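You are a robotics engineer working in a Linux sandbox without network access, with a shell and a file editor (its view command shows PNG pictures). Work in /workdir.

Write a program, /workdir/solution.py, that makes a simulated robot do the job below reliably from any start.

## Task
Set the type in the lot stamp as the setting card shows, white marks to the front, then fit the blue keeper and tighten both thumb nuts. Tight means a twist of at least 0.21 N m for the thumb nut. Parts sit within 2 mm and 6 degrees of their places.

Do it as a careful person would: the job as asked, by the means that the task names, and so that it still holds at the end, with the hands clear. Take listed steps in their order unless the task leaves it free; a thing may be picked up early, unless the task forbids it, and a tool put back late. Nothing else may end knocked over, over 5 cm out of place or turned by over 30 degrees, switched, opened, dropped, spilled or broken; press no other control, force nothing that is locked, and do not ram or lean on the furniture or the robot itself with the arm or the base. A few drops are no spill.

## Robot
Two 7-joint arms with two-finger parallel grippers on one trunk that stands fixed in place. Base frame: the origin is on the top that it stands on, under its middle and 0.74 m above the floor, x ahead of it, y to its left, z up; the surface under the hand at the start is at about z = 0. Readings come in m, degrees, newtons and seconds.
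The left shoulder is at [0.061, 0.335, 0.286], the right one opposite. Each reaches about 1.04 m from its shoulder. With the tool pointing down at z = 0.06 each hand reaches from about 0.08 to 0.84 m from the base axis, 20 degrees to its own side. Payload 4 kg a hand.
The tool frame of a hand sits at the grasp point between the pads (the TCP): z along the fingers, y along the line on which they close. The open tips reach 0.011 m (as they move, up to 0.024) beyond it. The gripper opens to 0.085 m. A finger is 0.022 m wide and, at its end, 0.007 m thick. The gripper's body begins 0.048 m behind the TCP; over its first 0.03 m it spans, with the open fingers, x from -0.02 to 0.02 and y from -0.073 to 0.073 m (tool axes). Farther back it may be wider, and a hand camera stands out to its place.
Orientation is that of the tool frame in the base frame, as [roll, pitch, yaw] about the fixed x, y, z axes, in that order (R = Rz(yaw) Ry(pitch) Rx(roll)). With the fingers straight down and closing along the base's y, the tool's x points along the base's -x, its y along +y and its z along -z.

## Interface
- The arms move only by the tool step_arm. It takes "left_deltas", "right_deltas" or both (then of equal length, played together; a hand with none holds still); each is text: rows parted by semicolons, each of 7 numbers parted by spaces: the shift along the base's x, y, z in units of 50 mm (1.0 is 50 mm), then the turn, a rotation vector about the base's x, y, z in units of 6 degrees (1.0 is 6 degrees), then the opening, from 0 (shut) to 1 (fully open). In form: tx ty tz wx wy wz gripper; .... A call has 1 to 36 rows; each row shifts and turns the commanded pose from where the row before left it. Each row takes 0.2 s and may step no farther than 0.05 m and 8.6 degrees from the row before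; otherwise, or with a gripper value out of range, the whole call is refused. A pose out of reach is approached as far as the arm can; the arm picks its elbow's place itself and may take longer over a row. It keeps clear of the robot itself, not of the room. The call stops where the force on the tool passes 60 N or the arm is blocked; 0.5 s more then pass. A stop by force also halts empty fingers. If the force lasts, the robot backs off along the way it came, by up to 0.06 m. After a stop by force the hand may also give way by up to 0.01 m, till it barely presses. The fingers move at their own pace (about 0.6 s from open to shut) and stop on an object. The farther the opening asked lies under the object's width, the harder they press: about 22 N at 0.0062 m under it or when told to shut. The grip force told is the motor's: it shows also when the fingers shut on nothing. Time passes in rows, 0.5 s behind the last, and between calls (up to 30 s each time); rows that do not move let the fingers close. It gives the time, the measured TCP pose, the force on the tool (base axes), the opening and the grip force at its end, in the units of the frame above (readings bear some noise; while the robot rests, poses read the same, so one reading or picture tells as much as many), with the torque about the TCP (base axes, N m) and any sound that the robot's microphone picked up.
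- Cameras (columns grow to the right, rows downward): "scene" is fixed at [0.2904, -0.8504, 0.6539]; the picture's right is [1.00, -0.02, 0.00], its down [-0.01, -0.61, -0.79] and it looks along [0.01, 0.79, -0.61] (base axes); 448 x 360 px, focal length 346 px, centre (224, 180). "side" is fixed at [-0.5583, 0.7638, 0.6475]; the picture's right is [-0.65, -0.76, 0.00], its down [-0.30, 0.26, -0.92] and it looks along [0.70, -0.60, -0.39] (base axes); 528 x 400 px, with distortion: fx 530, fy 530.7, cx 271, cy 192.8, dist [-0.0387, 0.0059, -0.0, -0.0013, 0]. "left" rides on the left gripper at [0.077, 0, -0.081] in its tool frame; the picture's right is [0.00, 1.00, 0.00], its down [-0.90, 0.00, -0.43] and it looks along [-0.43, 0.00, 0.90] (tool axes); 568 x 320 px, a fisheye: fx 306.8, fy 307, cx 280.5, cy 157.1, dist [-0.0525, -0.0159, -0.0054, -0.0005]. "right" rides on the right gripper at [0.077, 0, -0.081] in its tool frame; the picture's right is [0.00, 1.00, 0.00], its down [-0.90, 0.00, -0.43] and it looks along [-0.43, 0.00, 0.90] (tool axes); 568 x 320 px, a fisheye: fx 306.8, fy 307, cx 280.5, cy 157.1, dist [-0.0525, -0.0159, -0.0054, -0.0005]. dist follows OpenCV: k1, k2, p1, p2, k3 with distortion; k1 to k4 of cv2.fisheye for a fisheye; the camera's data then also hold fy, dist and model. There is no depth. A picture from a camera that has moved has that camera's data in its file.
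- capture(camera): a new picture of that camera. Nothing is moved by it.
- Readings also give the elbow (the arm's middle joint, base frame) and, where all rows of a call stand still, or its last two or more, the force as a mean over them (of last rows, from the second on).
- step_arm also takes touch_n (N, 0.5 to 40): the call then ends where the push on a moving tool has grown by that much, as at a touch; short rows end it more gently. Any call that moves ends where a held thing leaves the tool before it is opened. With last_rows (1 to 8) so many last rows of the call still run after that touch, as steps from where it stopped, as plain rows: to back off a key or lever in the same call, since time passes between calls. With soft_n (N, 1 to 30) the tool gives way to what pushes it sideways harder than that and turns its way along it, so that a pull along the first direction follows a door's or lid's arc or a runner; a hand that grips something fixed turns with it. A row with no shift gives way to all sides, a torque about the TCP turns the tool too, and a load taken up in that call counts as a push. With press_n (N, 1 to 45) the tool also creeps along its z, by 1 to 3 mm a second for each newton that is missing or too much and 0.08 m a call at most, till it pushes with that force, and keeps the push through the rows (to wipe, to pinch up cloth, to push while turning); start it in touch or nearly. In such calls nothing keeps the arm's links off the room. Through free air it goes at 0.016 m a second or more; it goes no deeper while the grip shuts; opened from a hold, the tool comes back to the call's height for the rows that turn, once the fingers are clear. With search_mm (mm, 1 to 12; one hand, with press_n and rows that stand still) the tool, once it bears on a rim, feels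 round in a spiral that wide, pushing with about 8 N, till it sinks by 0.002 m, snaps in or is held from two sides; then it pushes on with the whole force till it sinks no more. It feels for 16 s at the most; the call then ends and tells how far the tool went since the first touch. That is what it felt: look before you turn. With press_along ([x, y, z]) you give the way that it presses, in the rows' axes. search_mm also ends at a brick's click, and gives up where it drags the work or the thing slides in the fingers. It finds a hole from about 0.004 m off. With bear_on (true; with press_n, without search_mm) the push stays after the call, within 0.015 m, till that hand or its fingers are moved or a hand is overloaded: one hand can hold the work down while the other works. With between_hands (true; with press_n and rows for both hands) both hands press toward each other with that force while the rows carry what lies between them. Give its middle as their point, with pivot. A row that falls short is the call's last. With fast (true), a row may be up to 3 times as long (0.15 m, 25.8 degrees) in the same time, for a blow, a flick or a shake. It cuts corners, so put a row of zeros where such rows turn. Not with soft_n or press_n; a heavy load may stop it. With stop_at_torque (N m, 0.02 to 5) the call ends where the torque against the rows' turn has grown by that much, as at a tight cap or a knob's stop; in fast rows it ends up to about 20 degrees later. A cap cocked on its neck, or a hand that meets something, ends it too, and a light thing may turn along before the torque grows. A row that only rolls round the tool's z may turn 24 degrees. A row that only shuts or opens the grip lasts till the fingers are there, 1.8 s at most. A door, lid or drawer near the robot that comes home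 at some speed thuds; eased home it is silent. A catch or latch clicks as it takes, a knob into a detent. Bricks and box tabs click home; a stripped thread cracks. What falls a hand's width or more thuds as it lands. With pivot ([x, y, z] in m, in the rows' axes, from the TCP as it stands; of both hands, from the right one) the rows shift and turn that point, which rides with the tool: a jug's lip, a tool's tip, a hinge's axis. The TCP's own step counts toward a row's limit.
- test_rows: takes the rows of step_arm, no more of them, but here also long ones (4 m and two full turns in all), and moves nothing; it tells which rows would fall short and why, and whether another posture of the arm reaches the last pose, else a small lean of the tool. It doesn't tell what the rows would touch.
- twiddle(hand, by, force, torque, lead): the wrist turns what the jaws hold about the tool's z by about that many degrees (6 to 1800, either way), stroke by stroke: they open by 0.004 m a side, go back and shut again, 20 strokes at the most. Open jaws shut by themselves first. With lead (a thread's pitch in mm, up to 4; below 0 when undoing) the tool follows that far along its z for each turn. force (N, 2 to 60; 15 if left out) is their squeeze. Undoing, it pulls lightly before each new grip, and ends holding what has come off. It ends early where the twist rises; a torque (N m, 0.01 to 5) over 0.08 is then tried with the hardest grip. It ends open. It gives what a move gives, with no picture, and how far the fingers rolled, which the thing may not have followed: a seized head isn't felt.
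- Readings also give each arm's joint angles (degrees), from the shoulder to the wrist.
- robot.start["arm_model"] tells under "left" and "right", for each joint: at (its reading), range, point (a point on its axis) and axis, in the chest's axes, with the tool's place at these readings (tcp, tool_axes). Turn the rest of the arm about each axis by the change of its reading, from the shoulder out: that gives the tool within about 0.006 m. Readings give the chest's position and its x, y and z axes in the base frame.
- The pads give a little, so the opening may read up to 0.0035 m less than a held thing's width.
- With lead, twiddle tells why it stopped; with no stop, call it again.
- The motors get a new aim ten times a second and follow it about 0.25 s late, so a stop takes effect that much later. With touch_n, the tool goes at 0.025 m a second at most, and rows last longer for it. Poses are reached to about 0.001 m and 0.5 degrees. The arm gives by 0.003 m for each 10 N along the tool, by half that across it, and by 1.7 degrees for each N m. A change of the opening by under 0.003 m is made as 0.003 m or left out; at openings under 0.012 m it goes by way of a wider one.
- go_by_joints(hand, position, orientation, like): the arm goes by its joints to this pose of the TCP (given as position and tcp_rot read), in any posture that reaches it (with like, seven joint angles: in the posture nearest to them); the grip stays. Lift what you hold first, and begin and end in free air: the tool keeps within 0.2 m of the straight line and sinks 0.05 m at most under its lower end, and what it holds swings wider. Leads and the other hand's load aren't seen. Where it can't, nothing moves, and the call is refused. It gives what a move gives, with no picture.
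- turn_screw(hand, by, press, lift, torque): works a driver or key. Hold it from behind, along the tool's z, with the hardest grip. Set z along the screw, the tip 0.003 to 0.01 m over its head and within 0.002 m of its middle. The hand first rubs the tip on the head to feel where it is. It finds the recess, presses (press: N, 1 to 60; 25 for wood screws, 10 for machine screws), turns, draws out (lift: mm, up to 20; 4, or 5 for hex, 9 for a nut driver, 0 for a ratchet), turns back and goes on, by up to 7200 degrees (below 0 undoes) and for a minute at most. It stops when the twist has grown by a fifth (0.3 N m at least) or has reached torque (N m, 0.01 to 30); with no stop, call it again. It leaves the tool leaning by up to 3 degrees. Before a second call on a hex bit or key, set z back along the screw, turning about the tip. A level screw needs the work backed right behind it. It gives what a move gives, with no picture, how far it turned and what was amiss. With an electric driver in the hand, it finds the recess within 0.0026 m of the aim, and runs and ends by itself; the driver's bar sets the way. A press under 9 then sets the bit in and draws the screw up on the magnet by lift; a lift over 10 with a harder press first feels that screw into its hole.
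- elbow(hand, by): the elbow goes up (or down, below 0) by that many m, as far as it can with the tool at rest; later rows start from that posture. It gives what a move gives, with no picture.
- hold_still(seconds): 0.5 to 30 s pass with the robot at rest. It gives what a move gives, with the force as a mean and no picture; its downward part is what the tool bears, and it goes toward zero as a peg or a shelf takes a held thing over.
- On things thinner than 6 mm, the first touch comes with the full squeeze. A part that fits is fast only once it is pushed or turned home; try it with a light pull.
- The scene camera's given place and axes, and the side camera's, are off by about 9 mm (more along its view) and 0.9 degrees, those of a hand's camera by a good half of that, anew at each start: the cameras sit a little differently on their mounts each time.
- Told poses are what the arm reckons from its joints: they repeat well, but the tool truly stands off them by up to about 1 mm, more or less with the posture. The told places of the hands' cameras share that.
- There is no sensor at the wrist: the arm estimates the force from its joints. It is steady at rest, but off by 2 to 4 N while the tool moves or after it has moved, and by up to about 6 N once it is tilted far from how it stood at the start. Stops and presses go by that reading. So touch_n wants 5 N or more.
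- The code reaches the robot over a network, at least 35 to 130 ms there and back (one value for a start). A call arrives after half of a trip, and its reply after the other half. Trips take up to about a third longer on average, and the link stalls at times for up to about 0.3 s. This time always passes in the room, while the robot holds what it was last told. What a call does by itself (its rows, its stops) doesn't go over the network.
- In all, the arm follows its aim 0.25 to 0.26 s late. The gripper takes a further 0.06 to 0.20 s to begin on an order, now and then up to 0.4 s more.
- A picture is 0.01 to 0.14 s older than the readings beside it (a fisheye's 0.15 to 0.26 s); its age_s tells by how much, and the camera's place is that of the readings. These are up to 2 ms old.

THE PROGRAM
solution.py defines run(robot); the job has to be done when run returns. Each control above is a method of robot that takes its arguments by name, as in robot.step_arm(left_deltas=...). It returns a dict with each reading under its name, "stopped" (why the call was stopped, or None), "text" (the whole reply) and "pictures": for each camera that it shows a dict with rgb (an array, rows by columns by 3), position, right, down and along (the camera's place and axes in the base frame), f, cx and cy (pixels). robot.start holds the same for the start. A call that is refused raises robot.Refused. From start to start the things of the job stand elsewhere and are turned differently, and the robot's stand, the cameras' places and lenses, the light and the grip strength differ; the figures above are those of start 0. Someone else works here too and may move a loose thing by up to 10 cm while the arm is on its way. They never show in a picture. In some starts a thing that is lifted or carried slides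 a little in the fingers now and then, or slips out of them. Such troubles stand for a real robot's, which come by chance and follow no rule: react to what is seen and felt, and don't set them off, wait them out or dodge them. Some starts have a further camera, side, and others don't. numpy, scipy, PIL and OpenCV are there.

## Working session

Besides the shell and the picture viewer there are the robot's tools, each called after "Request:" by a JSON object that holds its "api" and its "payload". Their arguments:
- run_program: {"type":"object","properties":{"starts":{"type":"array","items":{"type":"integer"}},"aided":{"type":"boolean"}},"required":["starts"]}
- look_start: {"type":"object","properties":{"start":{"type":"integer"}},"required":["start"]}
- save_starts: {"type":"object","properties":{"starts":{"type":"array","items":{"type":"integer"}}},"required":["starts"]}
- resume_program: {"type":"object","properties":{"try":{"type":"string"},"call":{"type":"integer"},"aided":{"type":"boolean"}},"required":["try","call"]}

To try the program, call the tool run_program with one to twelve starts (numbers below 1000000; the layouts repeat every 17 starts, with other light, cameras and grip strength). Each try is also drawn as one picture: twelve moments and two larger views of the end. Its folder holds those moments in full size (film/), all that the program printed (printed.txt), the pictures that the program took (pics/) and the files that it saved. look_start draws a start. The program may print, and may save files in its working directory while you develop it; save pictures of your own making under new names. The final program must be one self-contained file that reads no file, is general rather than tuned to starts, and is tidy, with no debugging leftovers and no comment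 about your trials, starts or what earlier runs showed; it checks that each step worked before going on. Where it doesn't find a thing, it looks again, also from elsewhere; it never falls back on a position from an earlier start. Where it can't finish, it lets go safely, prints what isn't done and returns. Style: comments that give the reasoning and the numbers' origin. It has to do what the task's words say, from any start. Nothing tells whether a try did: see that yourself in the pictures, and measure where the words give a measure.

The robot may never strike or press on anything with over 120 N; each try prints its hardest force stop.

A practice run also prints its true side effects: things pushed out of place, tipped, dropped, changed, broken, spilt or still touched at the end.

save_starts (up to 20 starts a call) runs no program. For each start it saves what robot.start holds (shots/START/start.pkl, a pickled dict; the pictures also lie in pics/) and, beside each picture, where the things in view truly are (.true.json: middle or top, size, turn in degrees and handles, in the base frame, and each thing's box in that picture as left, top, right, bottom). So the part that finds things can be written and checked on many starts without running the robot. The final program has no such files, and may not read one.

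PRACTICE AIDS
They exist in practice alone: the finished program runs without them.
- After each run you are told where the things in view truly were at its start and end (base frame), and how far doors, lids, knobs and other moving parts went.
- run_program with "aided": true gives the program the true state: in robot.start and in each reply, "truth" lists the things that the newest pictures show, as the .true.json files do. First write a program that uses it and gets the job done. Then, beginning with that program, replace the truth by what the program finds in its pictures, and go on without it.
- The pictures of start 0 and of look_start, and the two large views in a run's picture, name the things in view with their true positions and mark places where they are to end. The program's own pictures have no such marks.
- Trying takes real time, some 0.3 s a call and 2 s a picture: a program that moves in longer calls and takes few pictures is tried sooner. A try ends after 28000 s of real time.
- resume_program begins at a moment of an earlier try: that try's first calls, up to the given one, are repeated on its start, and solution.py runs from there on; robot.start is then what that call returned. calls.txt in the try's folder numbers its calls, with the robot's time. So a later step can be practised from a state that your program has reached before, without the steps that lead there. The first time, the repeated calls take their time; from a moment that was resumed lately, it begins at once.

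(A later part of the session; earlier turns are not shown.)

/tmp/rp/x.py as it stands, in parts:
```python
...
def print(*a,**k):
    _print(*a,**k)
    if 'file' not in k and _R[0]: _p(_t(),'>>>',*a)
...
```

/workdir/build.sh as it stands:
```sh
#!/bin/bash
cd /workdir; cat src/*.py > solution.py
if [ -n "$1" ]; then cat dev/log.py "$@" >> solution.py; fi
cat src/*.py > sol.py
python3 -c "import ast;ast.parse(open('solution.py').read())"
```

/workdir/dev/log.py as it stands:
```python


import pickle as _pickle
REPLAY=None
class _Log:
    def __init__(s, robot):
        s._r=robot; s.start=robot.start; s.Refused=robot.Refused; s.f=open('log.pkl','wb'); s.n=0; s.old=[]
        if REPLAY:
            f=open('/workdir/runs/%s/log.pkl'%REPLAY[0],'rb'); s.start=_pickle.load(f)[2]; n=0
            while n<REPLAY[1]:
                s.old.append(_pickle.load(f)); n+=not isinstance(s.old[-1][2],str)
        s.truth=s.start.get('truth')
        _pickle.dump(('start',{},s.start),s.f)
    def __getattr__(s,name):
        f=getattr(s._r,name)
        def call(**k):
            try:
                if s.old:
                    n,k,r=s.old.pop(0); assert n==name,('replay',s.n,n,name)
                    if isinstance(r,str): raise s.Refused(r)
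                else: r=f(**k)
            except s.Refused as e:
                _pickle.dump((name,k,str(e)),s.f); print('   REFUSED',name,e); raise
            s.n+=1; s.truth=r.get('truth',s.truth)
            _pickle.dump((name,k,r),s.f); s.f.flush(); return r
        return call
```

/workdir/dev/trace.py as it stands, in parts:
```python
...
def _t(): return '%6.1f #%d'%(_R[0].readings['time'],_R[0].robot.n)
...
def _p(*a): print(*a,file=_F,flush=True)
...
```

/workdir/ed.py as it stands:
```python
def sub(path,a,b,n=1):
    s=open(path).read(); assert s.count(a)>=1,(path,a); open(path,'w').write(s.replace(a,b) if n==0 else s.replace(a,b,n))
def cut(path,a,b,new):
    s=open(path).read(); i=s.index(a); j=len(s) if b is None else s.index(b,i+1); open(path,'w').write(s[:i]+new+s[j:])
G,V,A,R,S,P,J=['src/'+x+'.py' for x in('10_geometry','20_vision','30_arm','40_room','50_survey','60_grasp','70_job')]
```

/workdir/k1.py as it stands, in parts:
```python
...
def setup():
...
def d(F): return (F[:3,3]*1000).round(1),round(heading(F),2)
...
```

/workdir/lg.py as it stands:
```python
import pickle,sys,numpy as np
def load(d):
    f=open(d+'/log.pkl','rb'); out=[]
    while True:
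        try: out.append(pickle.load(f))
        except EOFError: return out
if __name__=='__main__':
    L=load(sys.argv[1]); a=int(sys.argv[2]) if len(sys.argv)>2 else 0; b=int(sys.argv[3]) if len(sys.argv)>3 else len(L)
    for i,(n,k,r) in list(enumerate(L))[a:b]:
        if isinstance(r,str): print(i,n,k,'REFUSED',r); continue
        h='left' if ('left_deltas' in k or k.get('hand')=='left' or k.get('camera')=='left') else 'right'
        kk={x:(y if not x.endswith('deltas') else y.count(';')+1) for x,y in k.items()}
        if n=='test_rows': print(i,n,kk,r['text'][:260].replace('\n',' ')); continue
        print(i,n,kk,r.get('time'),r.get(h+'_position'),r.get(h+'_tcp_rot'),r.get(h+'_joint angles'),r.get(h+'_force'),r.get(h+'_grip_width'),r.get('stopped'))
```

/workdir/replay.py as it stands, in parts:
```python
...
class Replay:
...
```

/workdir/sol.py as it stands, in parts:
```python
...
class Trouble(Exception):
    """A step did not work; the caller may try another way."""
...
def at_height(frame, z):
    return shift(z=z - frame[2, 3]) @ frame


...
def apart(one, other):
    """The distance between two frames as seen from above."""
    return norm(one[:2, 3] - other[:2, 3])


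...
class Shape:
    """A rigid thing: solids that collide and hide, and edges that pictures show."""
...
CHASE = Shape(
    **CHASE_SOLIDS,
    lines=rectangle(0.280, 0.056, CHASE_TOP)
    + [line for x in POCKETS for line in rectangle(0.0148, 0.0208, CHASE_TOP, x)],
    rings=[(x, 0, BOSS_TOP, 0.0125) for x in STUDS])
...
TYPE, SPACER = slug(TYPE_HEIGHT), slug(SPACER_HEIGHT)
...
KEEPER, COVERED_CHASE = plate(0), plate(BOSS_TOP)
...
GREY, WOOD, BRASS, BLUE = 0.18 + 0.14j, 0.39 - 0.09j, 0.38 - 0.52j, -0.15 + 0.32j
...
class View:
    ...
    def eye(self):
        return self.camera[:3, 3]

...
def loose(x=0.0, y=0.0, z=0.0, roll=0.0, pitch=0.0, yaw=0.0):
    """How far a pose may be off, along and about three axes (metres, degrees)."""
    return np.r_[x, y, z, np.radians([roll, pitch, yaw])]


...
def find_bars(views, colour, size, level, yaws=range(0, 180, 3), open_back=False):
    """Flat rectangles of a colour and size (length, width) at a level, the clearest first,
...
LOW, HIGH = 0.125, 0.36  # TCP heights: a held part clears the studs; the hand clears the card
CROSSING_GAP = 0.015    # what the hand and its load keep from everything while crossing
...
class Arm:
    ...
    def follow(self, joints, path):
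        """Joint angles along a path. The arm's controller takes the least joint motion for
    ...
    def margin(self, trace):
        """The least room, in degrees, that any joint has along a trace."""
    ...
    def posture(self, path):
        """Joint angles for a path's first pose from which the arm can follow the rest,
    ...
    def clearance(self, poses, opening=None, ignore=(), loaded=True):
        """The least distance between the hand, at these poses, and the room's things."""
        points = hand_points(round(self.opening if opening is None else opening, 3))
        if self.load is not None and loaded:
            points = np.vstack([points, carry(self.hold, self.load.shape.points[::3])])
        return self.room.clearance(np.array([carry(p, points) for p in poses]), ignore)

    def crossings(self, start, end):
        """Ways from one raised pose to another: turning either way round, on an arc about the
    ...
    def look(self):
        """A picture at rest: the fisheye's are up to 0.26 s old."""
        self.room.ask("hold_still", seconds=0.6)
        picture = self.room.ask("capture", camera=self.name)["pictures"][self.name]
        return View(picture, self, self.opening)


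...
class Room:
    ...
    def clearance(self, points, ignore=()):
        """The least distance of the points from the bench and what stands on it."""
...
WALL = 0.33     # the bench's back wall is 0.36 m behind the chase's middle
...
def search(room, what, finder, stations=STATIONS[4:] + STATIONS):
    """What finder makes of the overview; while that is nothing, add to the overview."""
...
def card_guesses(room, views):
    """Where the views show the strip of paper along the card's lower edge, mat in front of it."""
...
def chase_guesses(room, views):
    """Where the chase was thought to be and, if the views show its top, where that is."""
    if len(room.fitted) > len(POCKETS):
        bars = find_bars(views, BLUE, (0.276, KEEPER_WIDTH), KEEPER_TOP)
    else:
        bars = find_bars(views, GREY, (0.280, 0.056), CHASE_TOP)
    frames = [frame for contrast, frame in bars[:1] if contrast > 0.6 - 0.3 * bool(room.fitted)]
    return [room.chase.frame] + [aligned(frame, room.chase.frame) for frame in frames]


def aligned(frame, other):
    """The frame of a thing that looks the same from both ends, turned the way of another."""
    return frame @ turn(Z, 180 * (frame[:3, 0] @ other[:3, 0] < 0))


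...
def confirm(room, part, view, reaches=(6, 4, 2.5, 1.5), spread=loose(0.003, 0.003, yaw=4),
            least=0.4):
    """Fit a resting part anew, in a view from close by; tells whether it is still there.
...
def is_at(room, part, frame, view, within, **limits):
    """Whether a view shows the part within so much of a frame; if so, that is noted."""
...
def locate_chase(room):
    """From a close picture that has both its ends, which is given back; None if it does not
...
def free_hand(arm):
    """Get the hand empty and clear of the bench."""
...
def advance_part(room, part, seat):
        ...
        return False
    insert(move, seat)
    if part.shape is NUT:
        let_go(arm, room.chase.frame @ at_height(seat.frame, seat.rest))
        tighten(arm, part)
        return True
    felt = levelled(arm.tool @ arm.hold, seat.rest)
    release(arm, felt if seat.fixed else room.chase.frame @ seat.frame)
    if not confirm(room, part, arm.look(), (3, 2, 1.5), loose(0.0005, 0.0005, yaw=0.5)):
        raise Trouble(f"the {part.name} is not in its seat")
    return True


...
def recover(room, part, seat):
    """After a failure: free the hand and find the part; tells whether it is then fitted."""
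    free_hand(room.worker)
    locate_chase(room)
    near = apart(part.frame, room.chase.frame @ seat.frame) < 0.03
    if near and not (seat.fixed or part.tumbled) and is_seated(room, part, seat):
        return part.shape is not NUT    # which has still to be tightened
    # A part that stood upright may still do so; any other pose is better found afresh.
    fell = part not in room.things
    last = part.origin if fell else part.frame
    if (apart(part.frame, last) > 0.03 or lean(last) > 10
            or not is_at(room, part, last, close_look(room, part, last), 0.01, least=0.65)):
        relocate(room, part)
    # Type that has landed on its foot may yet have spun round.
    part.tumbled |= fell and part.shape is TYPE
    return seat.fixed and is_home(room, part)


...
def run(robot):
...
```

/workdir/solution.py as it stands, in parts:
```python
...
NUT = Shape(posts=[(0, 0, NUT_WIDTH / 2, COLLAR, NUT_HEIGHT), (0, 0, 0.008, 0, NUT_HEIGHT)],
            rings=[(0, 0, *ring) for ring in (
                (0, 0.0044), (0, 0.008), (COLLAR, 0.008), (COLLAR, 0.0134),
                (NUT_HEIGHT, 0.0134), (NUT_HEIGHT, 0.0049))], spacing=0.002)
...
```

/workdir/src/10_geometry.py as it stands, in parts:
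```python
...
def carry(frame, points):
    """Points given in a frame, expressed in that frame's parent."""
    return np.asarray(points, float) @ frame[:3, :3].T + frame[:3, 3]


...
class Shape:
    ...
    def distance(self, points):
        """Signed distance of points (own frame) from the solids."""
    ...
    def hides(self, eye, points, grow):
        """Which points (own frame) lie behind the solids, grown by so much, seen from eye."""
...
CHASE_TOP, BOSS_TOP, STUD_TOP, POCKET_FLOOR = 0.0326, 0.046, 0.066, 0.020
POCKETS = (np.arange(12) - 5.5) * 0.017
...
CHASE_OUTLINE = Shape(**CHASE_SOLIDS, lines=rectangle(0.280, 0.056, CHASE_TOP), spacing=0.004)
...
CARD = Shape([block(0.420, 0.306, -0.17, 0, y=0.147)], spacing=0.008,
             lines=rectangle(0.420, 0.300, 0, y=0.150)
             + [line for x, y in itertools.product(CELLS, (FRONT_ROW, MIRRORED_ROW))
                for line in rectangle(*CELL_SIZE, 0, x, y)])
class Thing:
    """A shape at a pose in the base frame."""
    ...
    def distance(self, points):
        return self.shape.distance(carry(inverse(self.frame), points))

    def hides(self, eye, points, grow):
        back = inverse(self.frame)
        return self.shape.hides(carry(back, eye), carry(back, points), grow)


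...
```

```bash
cd /workdir; export OMP_NUM_THREADS=1 OPENBLAS_NUM_THREADS=1; grep -n "^CARD" -B3 -A8 src/10_geometry.py | head -50; grep -n "class Thing" -A32 src/10_geometry.py; cat > k2.py <<'E'
from k1 import *
room,view=setup()
ov=[view(n+'_right') for n in('020','027','032','039')]
card=Thing(CARD,card_guesses(room,ov)[0]); print(d(card.frame))
for n in('470_right','504_left','509_left','513_left'):
    v=view(n)
    for c,f in find_bars([v],GREY,(.28,.056),CHASE_TOP):
        print(n,round(c,2),d(f),'line',card.distance(carry(f,[(x,0,CHASE_TOP) for x in POCKETS])).min().round(4),'outline',card.distance(carry(f,CHASE_OUTLINE.points)).min().round(4),'corners',card.distance(carry(f,CHASE_OUTLINE.corners)).min().round(4),card.hides(v.eye,carry(f,CHASE_OUTLINE.points),0).mean().round(2))
E
python3 k2.py
```

```text
261-
262-# The card leans back by 30 degrees. Its frame has its origin in the middle of the lower
263-# edge, y up the sheet and z out of it; the solid takes in the prop behind it.
264:CARD_STANCE = shift(z=0.0057) @ turn(X, 60)
265-CELLS, CELL_SIZE = (np.arange(12) - 5.5) * 0.0327, (0.0305, 0.044)
266-FRONT_ROW, MIRRORED_ROW = 0.081, 0.177
267:CARD = Shape([block(0.420, 0.306, -0.17, 0, y=0.147)], spacing=0.008,
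268-             lines=rectangle(0.420, 0.300, 0, y=0.150)
269-             + [line for x, y in itertools.product(CELLS, (FRONT_ROW, MIRRORED_ROW))
270-                for line in rectangle(*CELL_SIZE, 0, x, y)])
271-
272-
273-class Thing:
274-    """A shape at a pose in the base frame."""
275-
273:class Thing:
274-    """A shape at a pose in the base frame."""
275-
276-    def __init__(self, shape, frame, name=""):
277-        self.shape, self.frame, self.name = shape, frame, name
278-        self.origin = frame     # where it last rested, while it is in the hand or lost
279-        self.glyph = None       # of a piece of type: its sign, as the card prints it,
280-        self.home = None        # its frame in its holder's pocket,
281-        self.face = None        # its face, as seen between the fingers,
282-        self.tumbled = False    # and whether its front has yet to be found
283-        self.set_aside = False  # whether it has been put on a free spot for a better grasp
284-
285-    @property
286-    def middle(self):
287-        return carry(self.frame, self.shape.middle)
288-
289-    def distance(self, points):
290-        return self.shape.distance(carry(inverse(self.frame), points))
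291-
292-    def hides(self, eye, points, grow):
293-        back = inverse(self.frame)
294-        return self.shape.hides(carry(back, eye), carry(back, points), grow)
295-
296-
297-# --------------------------------------------------------------------------
298-# The gripper, in its tool frame
299-# --------------------------------------------------------------------------
300-
301-FULL_OPENING = 0.085
302-
303-
304-def tip_reach(opening):
305-    """How far the fingertips reach past the TCP: 11 mm when open, 24 mm when shut,
(array([502. , -64.1,   7.5]), np.float64(-99.75))
470_right 0.78 (array([ 376., -128.,    0.]), np.float64(90.0)) line 0.0992 outline 0.0669 corners 0.0596 0.0
470_right 0.47 (array([ 488., -136.,    0.]), np.float64(81.0)) line 0.013 outline -0.0115 corners -0.0119 0.44
470_right 0.4 (array([ 580., -240.,    0.]), np.float64(159.0)) line -0.0548 outline -0.0785 corners -0.0073 0.78
470_right 0.33 (array([608., -44.,   0.]), np.float64(6.0)) line -0.0818 outline -0.0837 corners -0.0141 0.76
504_left 0.48 (array([ 488., -136.,    0.]), np.float64(81.0)) line 0.013 outline -0.0115 corners -0.0119 0.44
504_left 0.41 (array([ 572., -240.,    0.]), np.float64(159.0)) line -0.0511 outline -0.0757 corners -0.0141 0.76
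504_left 0.34 (array([ 372., -128.,    0.]), np.float64(90.0)) line 0.103 outline 0.0704 corners 0.0636 0.0
504_left 0.32 (array([608., -44.,   0.]), np.float64(3.0)) line -0.0819 outline -0.0846 corners -0.0127 0.77
509_left 0.38 (array([ 500., -108.,    0.]), np.float64(81.0)) line 0.0069 outline -0.0178 corners -0.0179 0.47
509_left 0.36 (array([ 368., -160.,    0.]), np.float64(93.0)) line 0.097 outline 0.0686 corners 0.0663 0.0
509_left 0.34 (array([ 564., -260.,    0.]), np.float64(147.0)) line -0.0375 outline -0.0609 corners 0.0033 0.76
509_left 0.31 (array([ 556., -132.,    0.]), np.float64(45.0)) line -0.0815 outline -0.0843 corners -0.0847 0.76
513_left 0.51 (array([772., 264.,   0.]), np.float64(36.0)) line 0.0921 outline 0.0403 corners 0.0393 0.58
513_left 0.51 (array([ 500., -144.,    0.]), np.float64(81.0)) line 0.0016 outline -0.0228 corners -0.02 0.47
513_left 0.43 (array([ 832., -380.,    0.]), np.float64(150.0)) line 0.0701 outline 0.0288 corners 0.0257 1.0
513_left 0.41 (array([ 552., -296.,    0.]), np.float64(138.0)) line -0.0204 outline -0.0401 corners 0.0017 0.52
513_left 0.4 (array([588., 132.,   0.]), np.float64(36.0)) line -0.0165 outline -0.0359 corners 0.0182 0.4
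513_left 0.34 (array([956., 396.,   0.]), np.float64(33.0)) line 0.2683 outline 0.2154 corners 0.2146 0.67
```

```bash
cd /workdir; export OMP_NUM_THREADS=1 OPENBLAS_NUM_THREADS=1; cat > e.py <<'E'
from ed import *
sub(S,'''    frames = [frame for contrast, frame in bars[:1] if contrast > 0.6 - 0.3 * bool(room.fitted)]
    return [room.chase.frame] + [aligned(frame, room.chase.frame) for frame in frames]
''','''    # It is moved by 0.1 m at most. The card is grey too, and its print would fit any outline.
    frames = [frame for contrast, frame in bars
              if contrast > 0.6 - 0.3 * bool(room.fitted) and apart(frame, room.chase.frame) < 0.15
              and all(wall.distance(carry(frame, CHASE.points)).min() > 0.01 for wall in room.walls)]
    return [room.chase.frame] + [aligned(frame, room.chase.frame) for frame in frames[:1]]
''')
sub(J,'''    if not confirm(room, part, arm.look(), (3, 2, 1.5), loose(0.0005, 0.0005, yaw=0.5)):
        raise Trouble(f"the {part.name} is not in its seat")
    return True
''','''    # The chase was last seen from this very posture, unless the keeper was in the way.
    close = {"reaches": (3, 2, 1.5), "spread": loose(0.0005, 0.0005, yaw=0.5)}
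    if not is_at(room, part, part.frame, arm.look(), 0.005, **{} if part.shape is KEEPER else close):
        raise Trouble(f"the {part.name} is not in its seat")
    return True
''')
sub(J,'''    free_hand(room.worker)
    locate_chase(room)
''','''    free_hand(room.worker)
    if part.shape is not KEEPER:    # which may be covering the chase
        locate_chase(room)
''')
E
python3 e.py; ./build.sh; python3 lint.py; grep -n "\.origin" src/*.py
cat > k3.py <<'E'
import lg,pickle,sys
from sol import *
import sol,replay
class Stop(Exception): pass
r=replay.Replay('067_start520')
old=Arm.new_posture
def np_(self,*a):
    res=old(self,*a)
    if r.i>=429:
        room=self.room; 
        import copy
        pickle.dump(dict(readings={k:v for k,v in room.readings.items() if k!='pictures'},walls=[w.frame for w in room.walls],things=[(n,t.frame) for t in room.things for n in('CHASE','HOLDER','TYPE','SPACER','NUT','KEEPER') if t.shape is getattr(sol,n)],hold=self.hold,a=a,chase=room.chase.frame),open('k3.pkl','wb')); raise Stop
    return res
Arm.new_posture=np_
try: run(r)
except Stop: print('saved',r.i)
E
time python3 k3.py
```

```text
line 1534 101 and all(wall.distance(carry(frame, CHASE.points)).min() > 0.
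line 2550 101 if not is_at(room, part, part.frame, arm.look(), 0.005, **{}
unused local match cover
2646 lines
src/10_geometry.py:278:        self.origin = frame     # where it last rested, while it is in the hand or lost
src/40_room.py:47:        part.origin = part.frame
src/70_job.py:383:    elif norm((part.frame - part.origin)[:3, 3]) < 0.02:
src/70_job.py:386:        release(arm, part.origin)
src/70_job.py:388:        put_down(arm, part.origin)
src/70_job.py:394:        stance = on_bench(part.shape, np.eye(4) if lean(part.frame) < 10 else part.origin)
src/70_job.py:500:    last = part.origin if fell else part.frame
saved 431
real	1m42.023s
user	1m41.617s
sys	0m0.354s
```

```bash
cd /workdir; export OMP_NUM_THREADS=1 OPENBLAS_NUM_THREADS=1; cat > e.py <<'E'
from ed import *
sub(S,'''    frames = [frame for contrast, frame in bars
              if contrast > 0.6 - 0.3 * bool(room.fitted) and apart(frame, room.chase.frame) < 0.15
              and all(wall.distance(carry(frame, CHASE.points)).min() > 0.01 for wall in room.walls)]
''','''    frames = [frame for contrast, frame in bars
              if contrast > 0.6 - 0.3 * bool(room.fitted) and apart(frame, room.chase.frame) < 0.15
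              and all(wall.distance(carry(frame, CHASE.points)).min() > 0.01
                      for wall in room.walls)]
''')
sub(J,'''    # The chase was last seen from this very posture, unless the keeper was in the way.
    close = {"reaches": (3, 2, 1.5), "spread": loose(0.0005, 0.0005, yaw=0.5)}
    if not is_at(room, part, part.frame, arm.look(), 0.005, **{} if part.shape is KEEPER else close):
        raise Trouble(f"the {part.name} is not in its seat")
''','''    # Under the keeper the chase could not be measured anew, so that gets the wider search.
    limits = {} if part.shape is KEEPER else {"reaches": (3, 2, 1.5),
                                              "spread": loose(0.0005, 0.0005, yaw=0.5)}
    if not is_at(room, part, part.frame, arm.look(), 0.005, **limits):
        raise Trouble(f"the {part.name} is not in its seat")
''')
E
python3 e.py; ./build.sh; python3 lint.py
cat > k4.py <<'E'
import lg,pickle
from sol import *
import sol
D=pickle.load(open('k3.pkl','rb'))
class Rb:
    class Refused(Exception): pass
    def test_rows(s,**k): return {'text':'ok'}
r=Rb(); r.start=lg.load('runs/067_start520')[0][2]; room=Room(r); room.readings.update(D['readings'])
room.walls=[Thing(Shape([((-2, WALL, 0), (2, 1, 2))]),D['walls'][0]),Thing(CARD,D['walls'][1])]
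room.things=[Thing(getattr(sol,n),f) for n,f in D['things']]; room.chase=room.things[0]
self=room.arms[1]; self.aim=self.tool; self.load=Thing(SPACER,np.eye(4)); self.hold=D['hold']
target,paths=D['a']; np.set_printoptions(suppress=True,linewidth=160,precision=1)
print(np.degrees(self.limits).T); print(np.degrees(self.posture([target,*paths[0]])), self.margin(self.follow(self.posture([target,*paths[0]]),[target,*paths[0]])))
here=self.tool
for height in (LOW, 0.16, 0.22, HIGH):
    up, over = (at_height(p, max(height, p[2, 3])) for p in (here, target))
    gap = np.clip(self.clearance([up, over]) - 0.002, 0.003, CROSSING_GAP)
    for way in self.crossings(up, over):
        t=self.follow(self.joints,way+[target])
        print(height,round(gap,3),round(self.clearance(way),3),None if t is None else (round(self.margin(t[3:]),1),round(self.margin(self.follow(t[-1],[target,*paths[0]])),1),np.degrees(t[-1])))
E
python3 k4.py
```

```text
unused local match cover
2648 lines
[[-175. -126. -175.    2. -175.    8. -175.]
 [ 175.  126.  175.  145.  175.  117.  175.]]
[123.   62.2  70.5 130.7  20.4 -38.3 -75.5] 14.255365983655665
0.125 0.015 0.047 (np.float64(-36.1), np.float64(-43.9), array([ 109.1,   46.2,   43.7,  130.3,  167.6,   36.8, -211.1]))
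0.125 0.015 0.022 (np.float64(-47.6), np.float64(-32.4), array([ 55.2,  44.4, -31.8, 128.3, 135.4,  64.5, 207.4]))
0.125 0.015 0.047 (np.float64(-37.4), np.float64(-45.1), array([ 109.7,   46.6,   44.7,  130.3,  168.5,   36.6, -212.4]))
0.125 0.015 0.022 (np.float64(-47.6), np.float64(-32.4), array([ 55.2,  44.4, -31.9, 128.3, 135.4,  64.5, 207.4]))
0.125 0.015 0.047 (np.float64(3.7), np.float64(14.3), array([120. ,  56.7,  63.4, 130.7,  10.9, -36.2, -62.4]))
0.125 0.015 0.047 (np.float64(-130.3), np.float64(-43.5), array([ 44.1,  52.2, -49.4, 128. , 134.2,  75.3, 218.5]))
0.125 0.015 0.047 (np.float64(3.7), np.float64(14.3), array([119.9,  56.7,  63.3, 130.7,  10.9, -36.2, -62.3]))
0.125 0.015 0.047 (np.float64(-130.4), np.float64(-43.4), array([ 44.2,  52.2, -49.4, 128. , 134.2,  75.3, 218.4]))
0.16 0.015 0.047 (np.float64(-15.3), np.float64(-25.3), array([  96.3,   40.8,   24.8,  129.9,  153.1,   41.6, -190.3]))
0.16 0.015 0.022 (np.float64(-48.5), np.float64(-32.6), array([ 54.9,  44.5, -32.2, 128.3, 135.4,  64.7, 207.6]))
0.16 0.015 0.047 (np.float64(-16.1), np.float64(-26.1), array([  96.9,   41. ,   25.7,  129.9,  153.7,   41.3, -191.1]))
0.16 0.015 0.022 (np.float64(-48.5), np.float64(-32.6), array([ 54.9,  44.5, -32.3, 128.3, 135.3,  64.8, 207.6]))
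0.16 0.015 0.047 (np.float64(1.9), np.float64(14.3), array([120.4,  57.5,  64.4, 130.7,  12.4, -36.5, -64.3]))
0.16 0.015 0.047 (np.float64(-130.8), np.float64(-43.5), array([ 44.2,  52.2, -49.4, 128. , 134.2,  75.3, 218.5]))
0.16 0.015 0.047 (np.float64(1.9), np.float64(14.3), array([120.4,  57.4,  64.4, 130.7,  12.3, -36.5, -64.2]))
0.16 0.015 0.047 (np.float64(-130.8), np.float64(-43.4), array([ 44.2,  52.1, -49.3, 128. , 134.2,  75.3, 218.4]))
0.22 0.015 0.047 (np.float64(-8.0), np.float64(-18.6), array([  90. ,   39.6,   16.1,  129.6,  148.5,   44.4, -183. ]))
0.22 0.015 0.022 (np.float64(-55.0), np.float64(-32.7), array([ 54.9,  44.5, -32.3, 128.3, 135.3,  64.8, 207.7]))
0.22 0.015 0.047 (np.float64(-7.1), np.float64(-17.7), array([  89.2,   39.5,   15. ,  129.6,  148. ,   44.8, -182.1]))
0.22 0.015 0.022 (np.float64(-54.9), np.float64(-32.8), array([ 54.8,  44.6, -32.5, 128.3, 135.3,  64.8, 207.8]))
0.22 0.015 0.047 (np.float64(-5.7), np.float64(14.2), array([124.8,  66.6,  75.5, 130.8,  26.8, -40.6, -84.7]))
0.22 0.015 0.047 (np.float64(-134.0), np.float64(-43.3), array([ 44.3,  52. , -49.1, 128. , 134.2,  75.1, 218.3]))
0.22 0.015 0.047 (np.float64(-5.7), np.float64(14.2), array([124.8,  66.5,  75.5, 130.8,  26.7, -40.6, -84.6]))
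0.22 0.015 0.047 (np.float64(-134.0), np.float64(-43.2), array([ 44.4,  52. , -49.1, 128. , 134.2,  75.1, 218.2]))
0.36 0.015 0.047 (np.float64(4.2), np.float64(-6.4), array([  77.1,   39. ,   -1.4,  129.1,  141.8,   50.7, -170.8]))
0.36 0.015 0.022 None
0.36 0.015 0.047 (np.float64(4.3), np.float64(-6.4), array([  77.1,   39. ,   -1.4,  129.1,  141.8,   50.7, -170.7]))
0.36 0.015 0.022 None
0.36 0.015 0.047 (np.float64(-3.3), np.float64(-14.1), array([  85.5,   39.1,    9.9,  129.4,  145.8,   46.5, -178.3]))
0.36 0.015 0.047 (np.float64(-145.1), np.float64(-42.9), array([ 44.6,  51.7, -48.5, 128. , 134.2,  74.7, 217.9]))
0.36 0.015 0.047 (np.float64(-3.3), np.float64(-14.1), array([  85.5,   39.1,   10. ,  129.4,  145.8,   46.5, -178.3]))
0.36 0.015 0.047 (np.float64(-145.1), np.float64(-42.8), array([ 44.7,  51.7, -48.5, 128. , 134.2,  74.7, 217.8]))
```

```bash
cd /workdir; ls dev; cat build.sh; cat > dev/alarm.py <<'E'

# false alarms in the program's own checks
import random as _random
_N=collections.Counter(); _rng=_random.Random()
_is_at=is_at
def is_at(room,part,frame,view,within,**k):
    import sys
    if sys._getframe(1).f_code.co_name=='advance_part':
        _N['seat',id(part)]+=1
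        if _N['seat',id(part)]==1 and (part.shape is KEEPER or _rng.random()<.25 or len(room.fitted)==11): _p(_t(),'ALARM seat'); return False
    if sys._getframe(1).f_code.co_name=='is_seated':
        _N['seated',id(part)]+=1
        if _N['seated',id(part)]==1 and _rng.random()<(.5 if part.shape in (KEEPER,NUT) else .3): _p(_t(),'ALARM seated'); return False
    return _is_at(room,part,frame,view,within,**k)
_sight_nut=sight_nut
def sight_nut(room,nut,view):
    _N['nut',id(nut)]+=1
    if _N['nut',id(nut)]==1: _N['when',id(nut)]=_rng.choice((1,2,3,4))
    r=_sight_nut(room,nut,view)
    if _N['nut',id(nut)]==_N['when',id(nut)]: _p(_t(),'ALARM nut'); return False
    return r
_sight_load=sight_load
def sight_load(arm,view):
    _N['load',id(arm.load)]+=1
    if _N['load',id(arm.load)]==2 and _rng.random()<(.4 if arm.load.shape in(KEEPER,NUT) else .06): _p(_t(),'ALARM load'); raise Trouble('ALARM shifted')
    return _sight_load(arm,view)
E
cat dev/trace.py dev/alarm.py > dev/_both.py; ./build.sh dev/_both.py; tail -5 solution.py; grep -n "^def run\|^_run\|run=" solution.py
```

```text
askew.py
cmp.py
drops.py
flip.py
job0.py
job1.py
lift0.py
log.py
margin.py
only.py
only_survey.py
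redrop.py
rep.py
shove.py
stress.py
stress2.py
survey0.py
survey1.py
swing.py
trace.py
#!/bin/bash
cd /workdir; cat src/*.py > solution.py
if [ -n "$1" ]; then cat dev/log.py "$@" >> solution.py; fi
cat src/*.py > sol.py
python3 -c "import ast;ast.parse(open('solution.py').read())"
_sight_load=sight_load
def sight_load(arm,view):
    _N['load',id(arm.load)]+=1
    if _N['load',id(arm.load)]==2 and _rng.random()<(.4 if arm.load.shape in(KEEPER,NUT) else .06): _p(_t(),'ALARM load'); raise Trouble('ALARM shifted')
    return _sight_load(arm,view)
2625:def run(robot):
```

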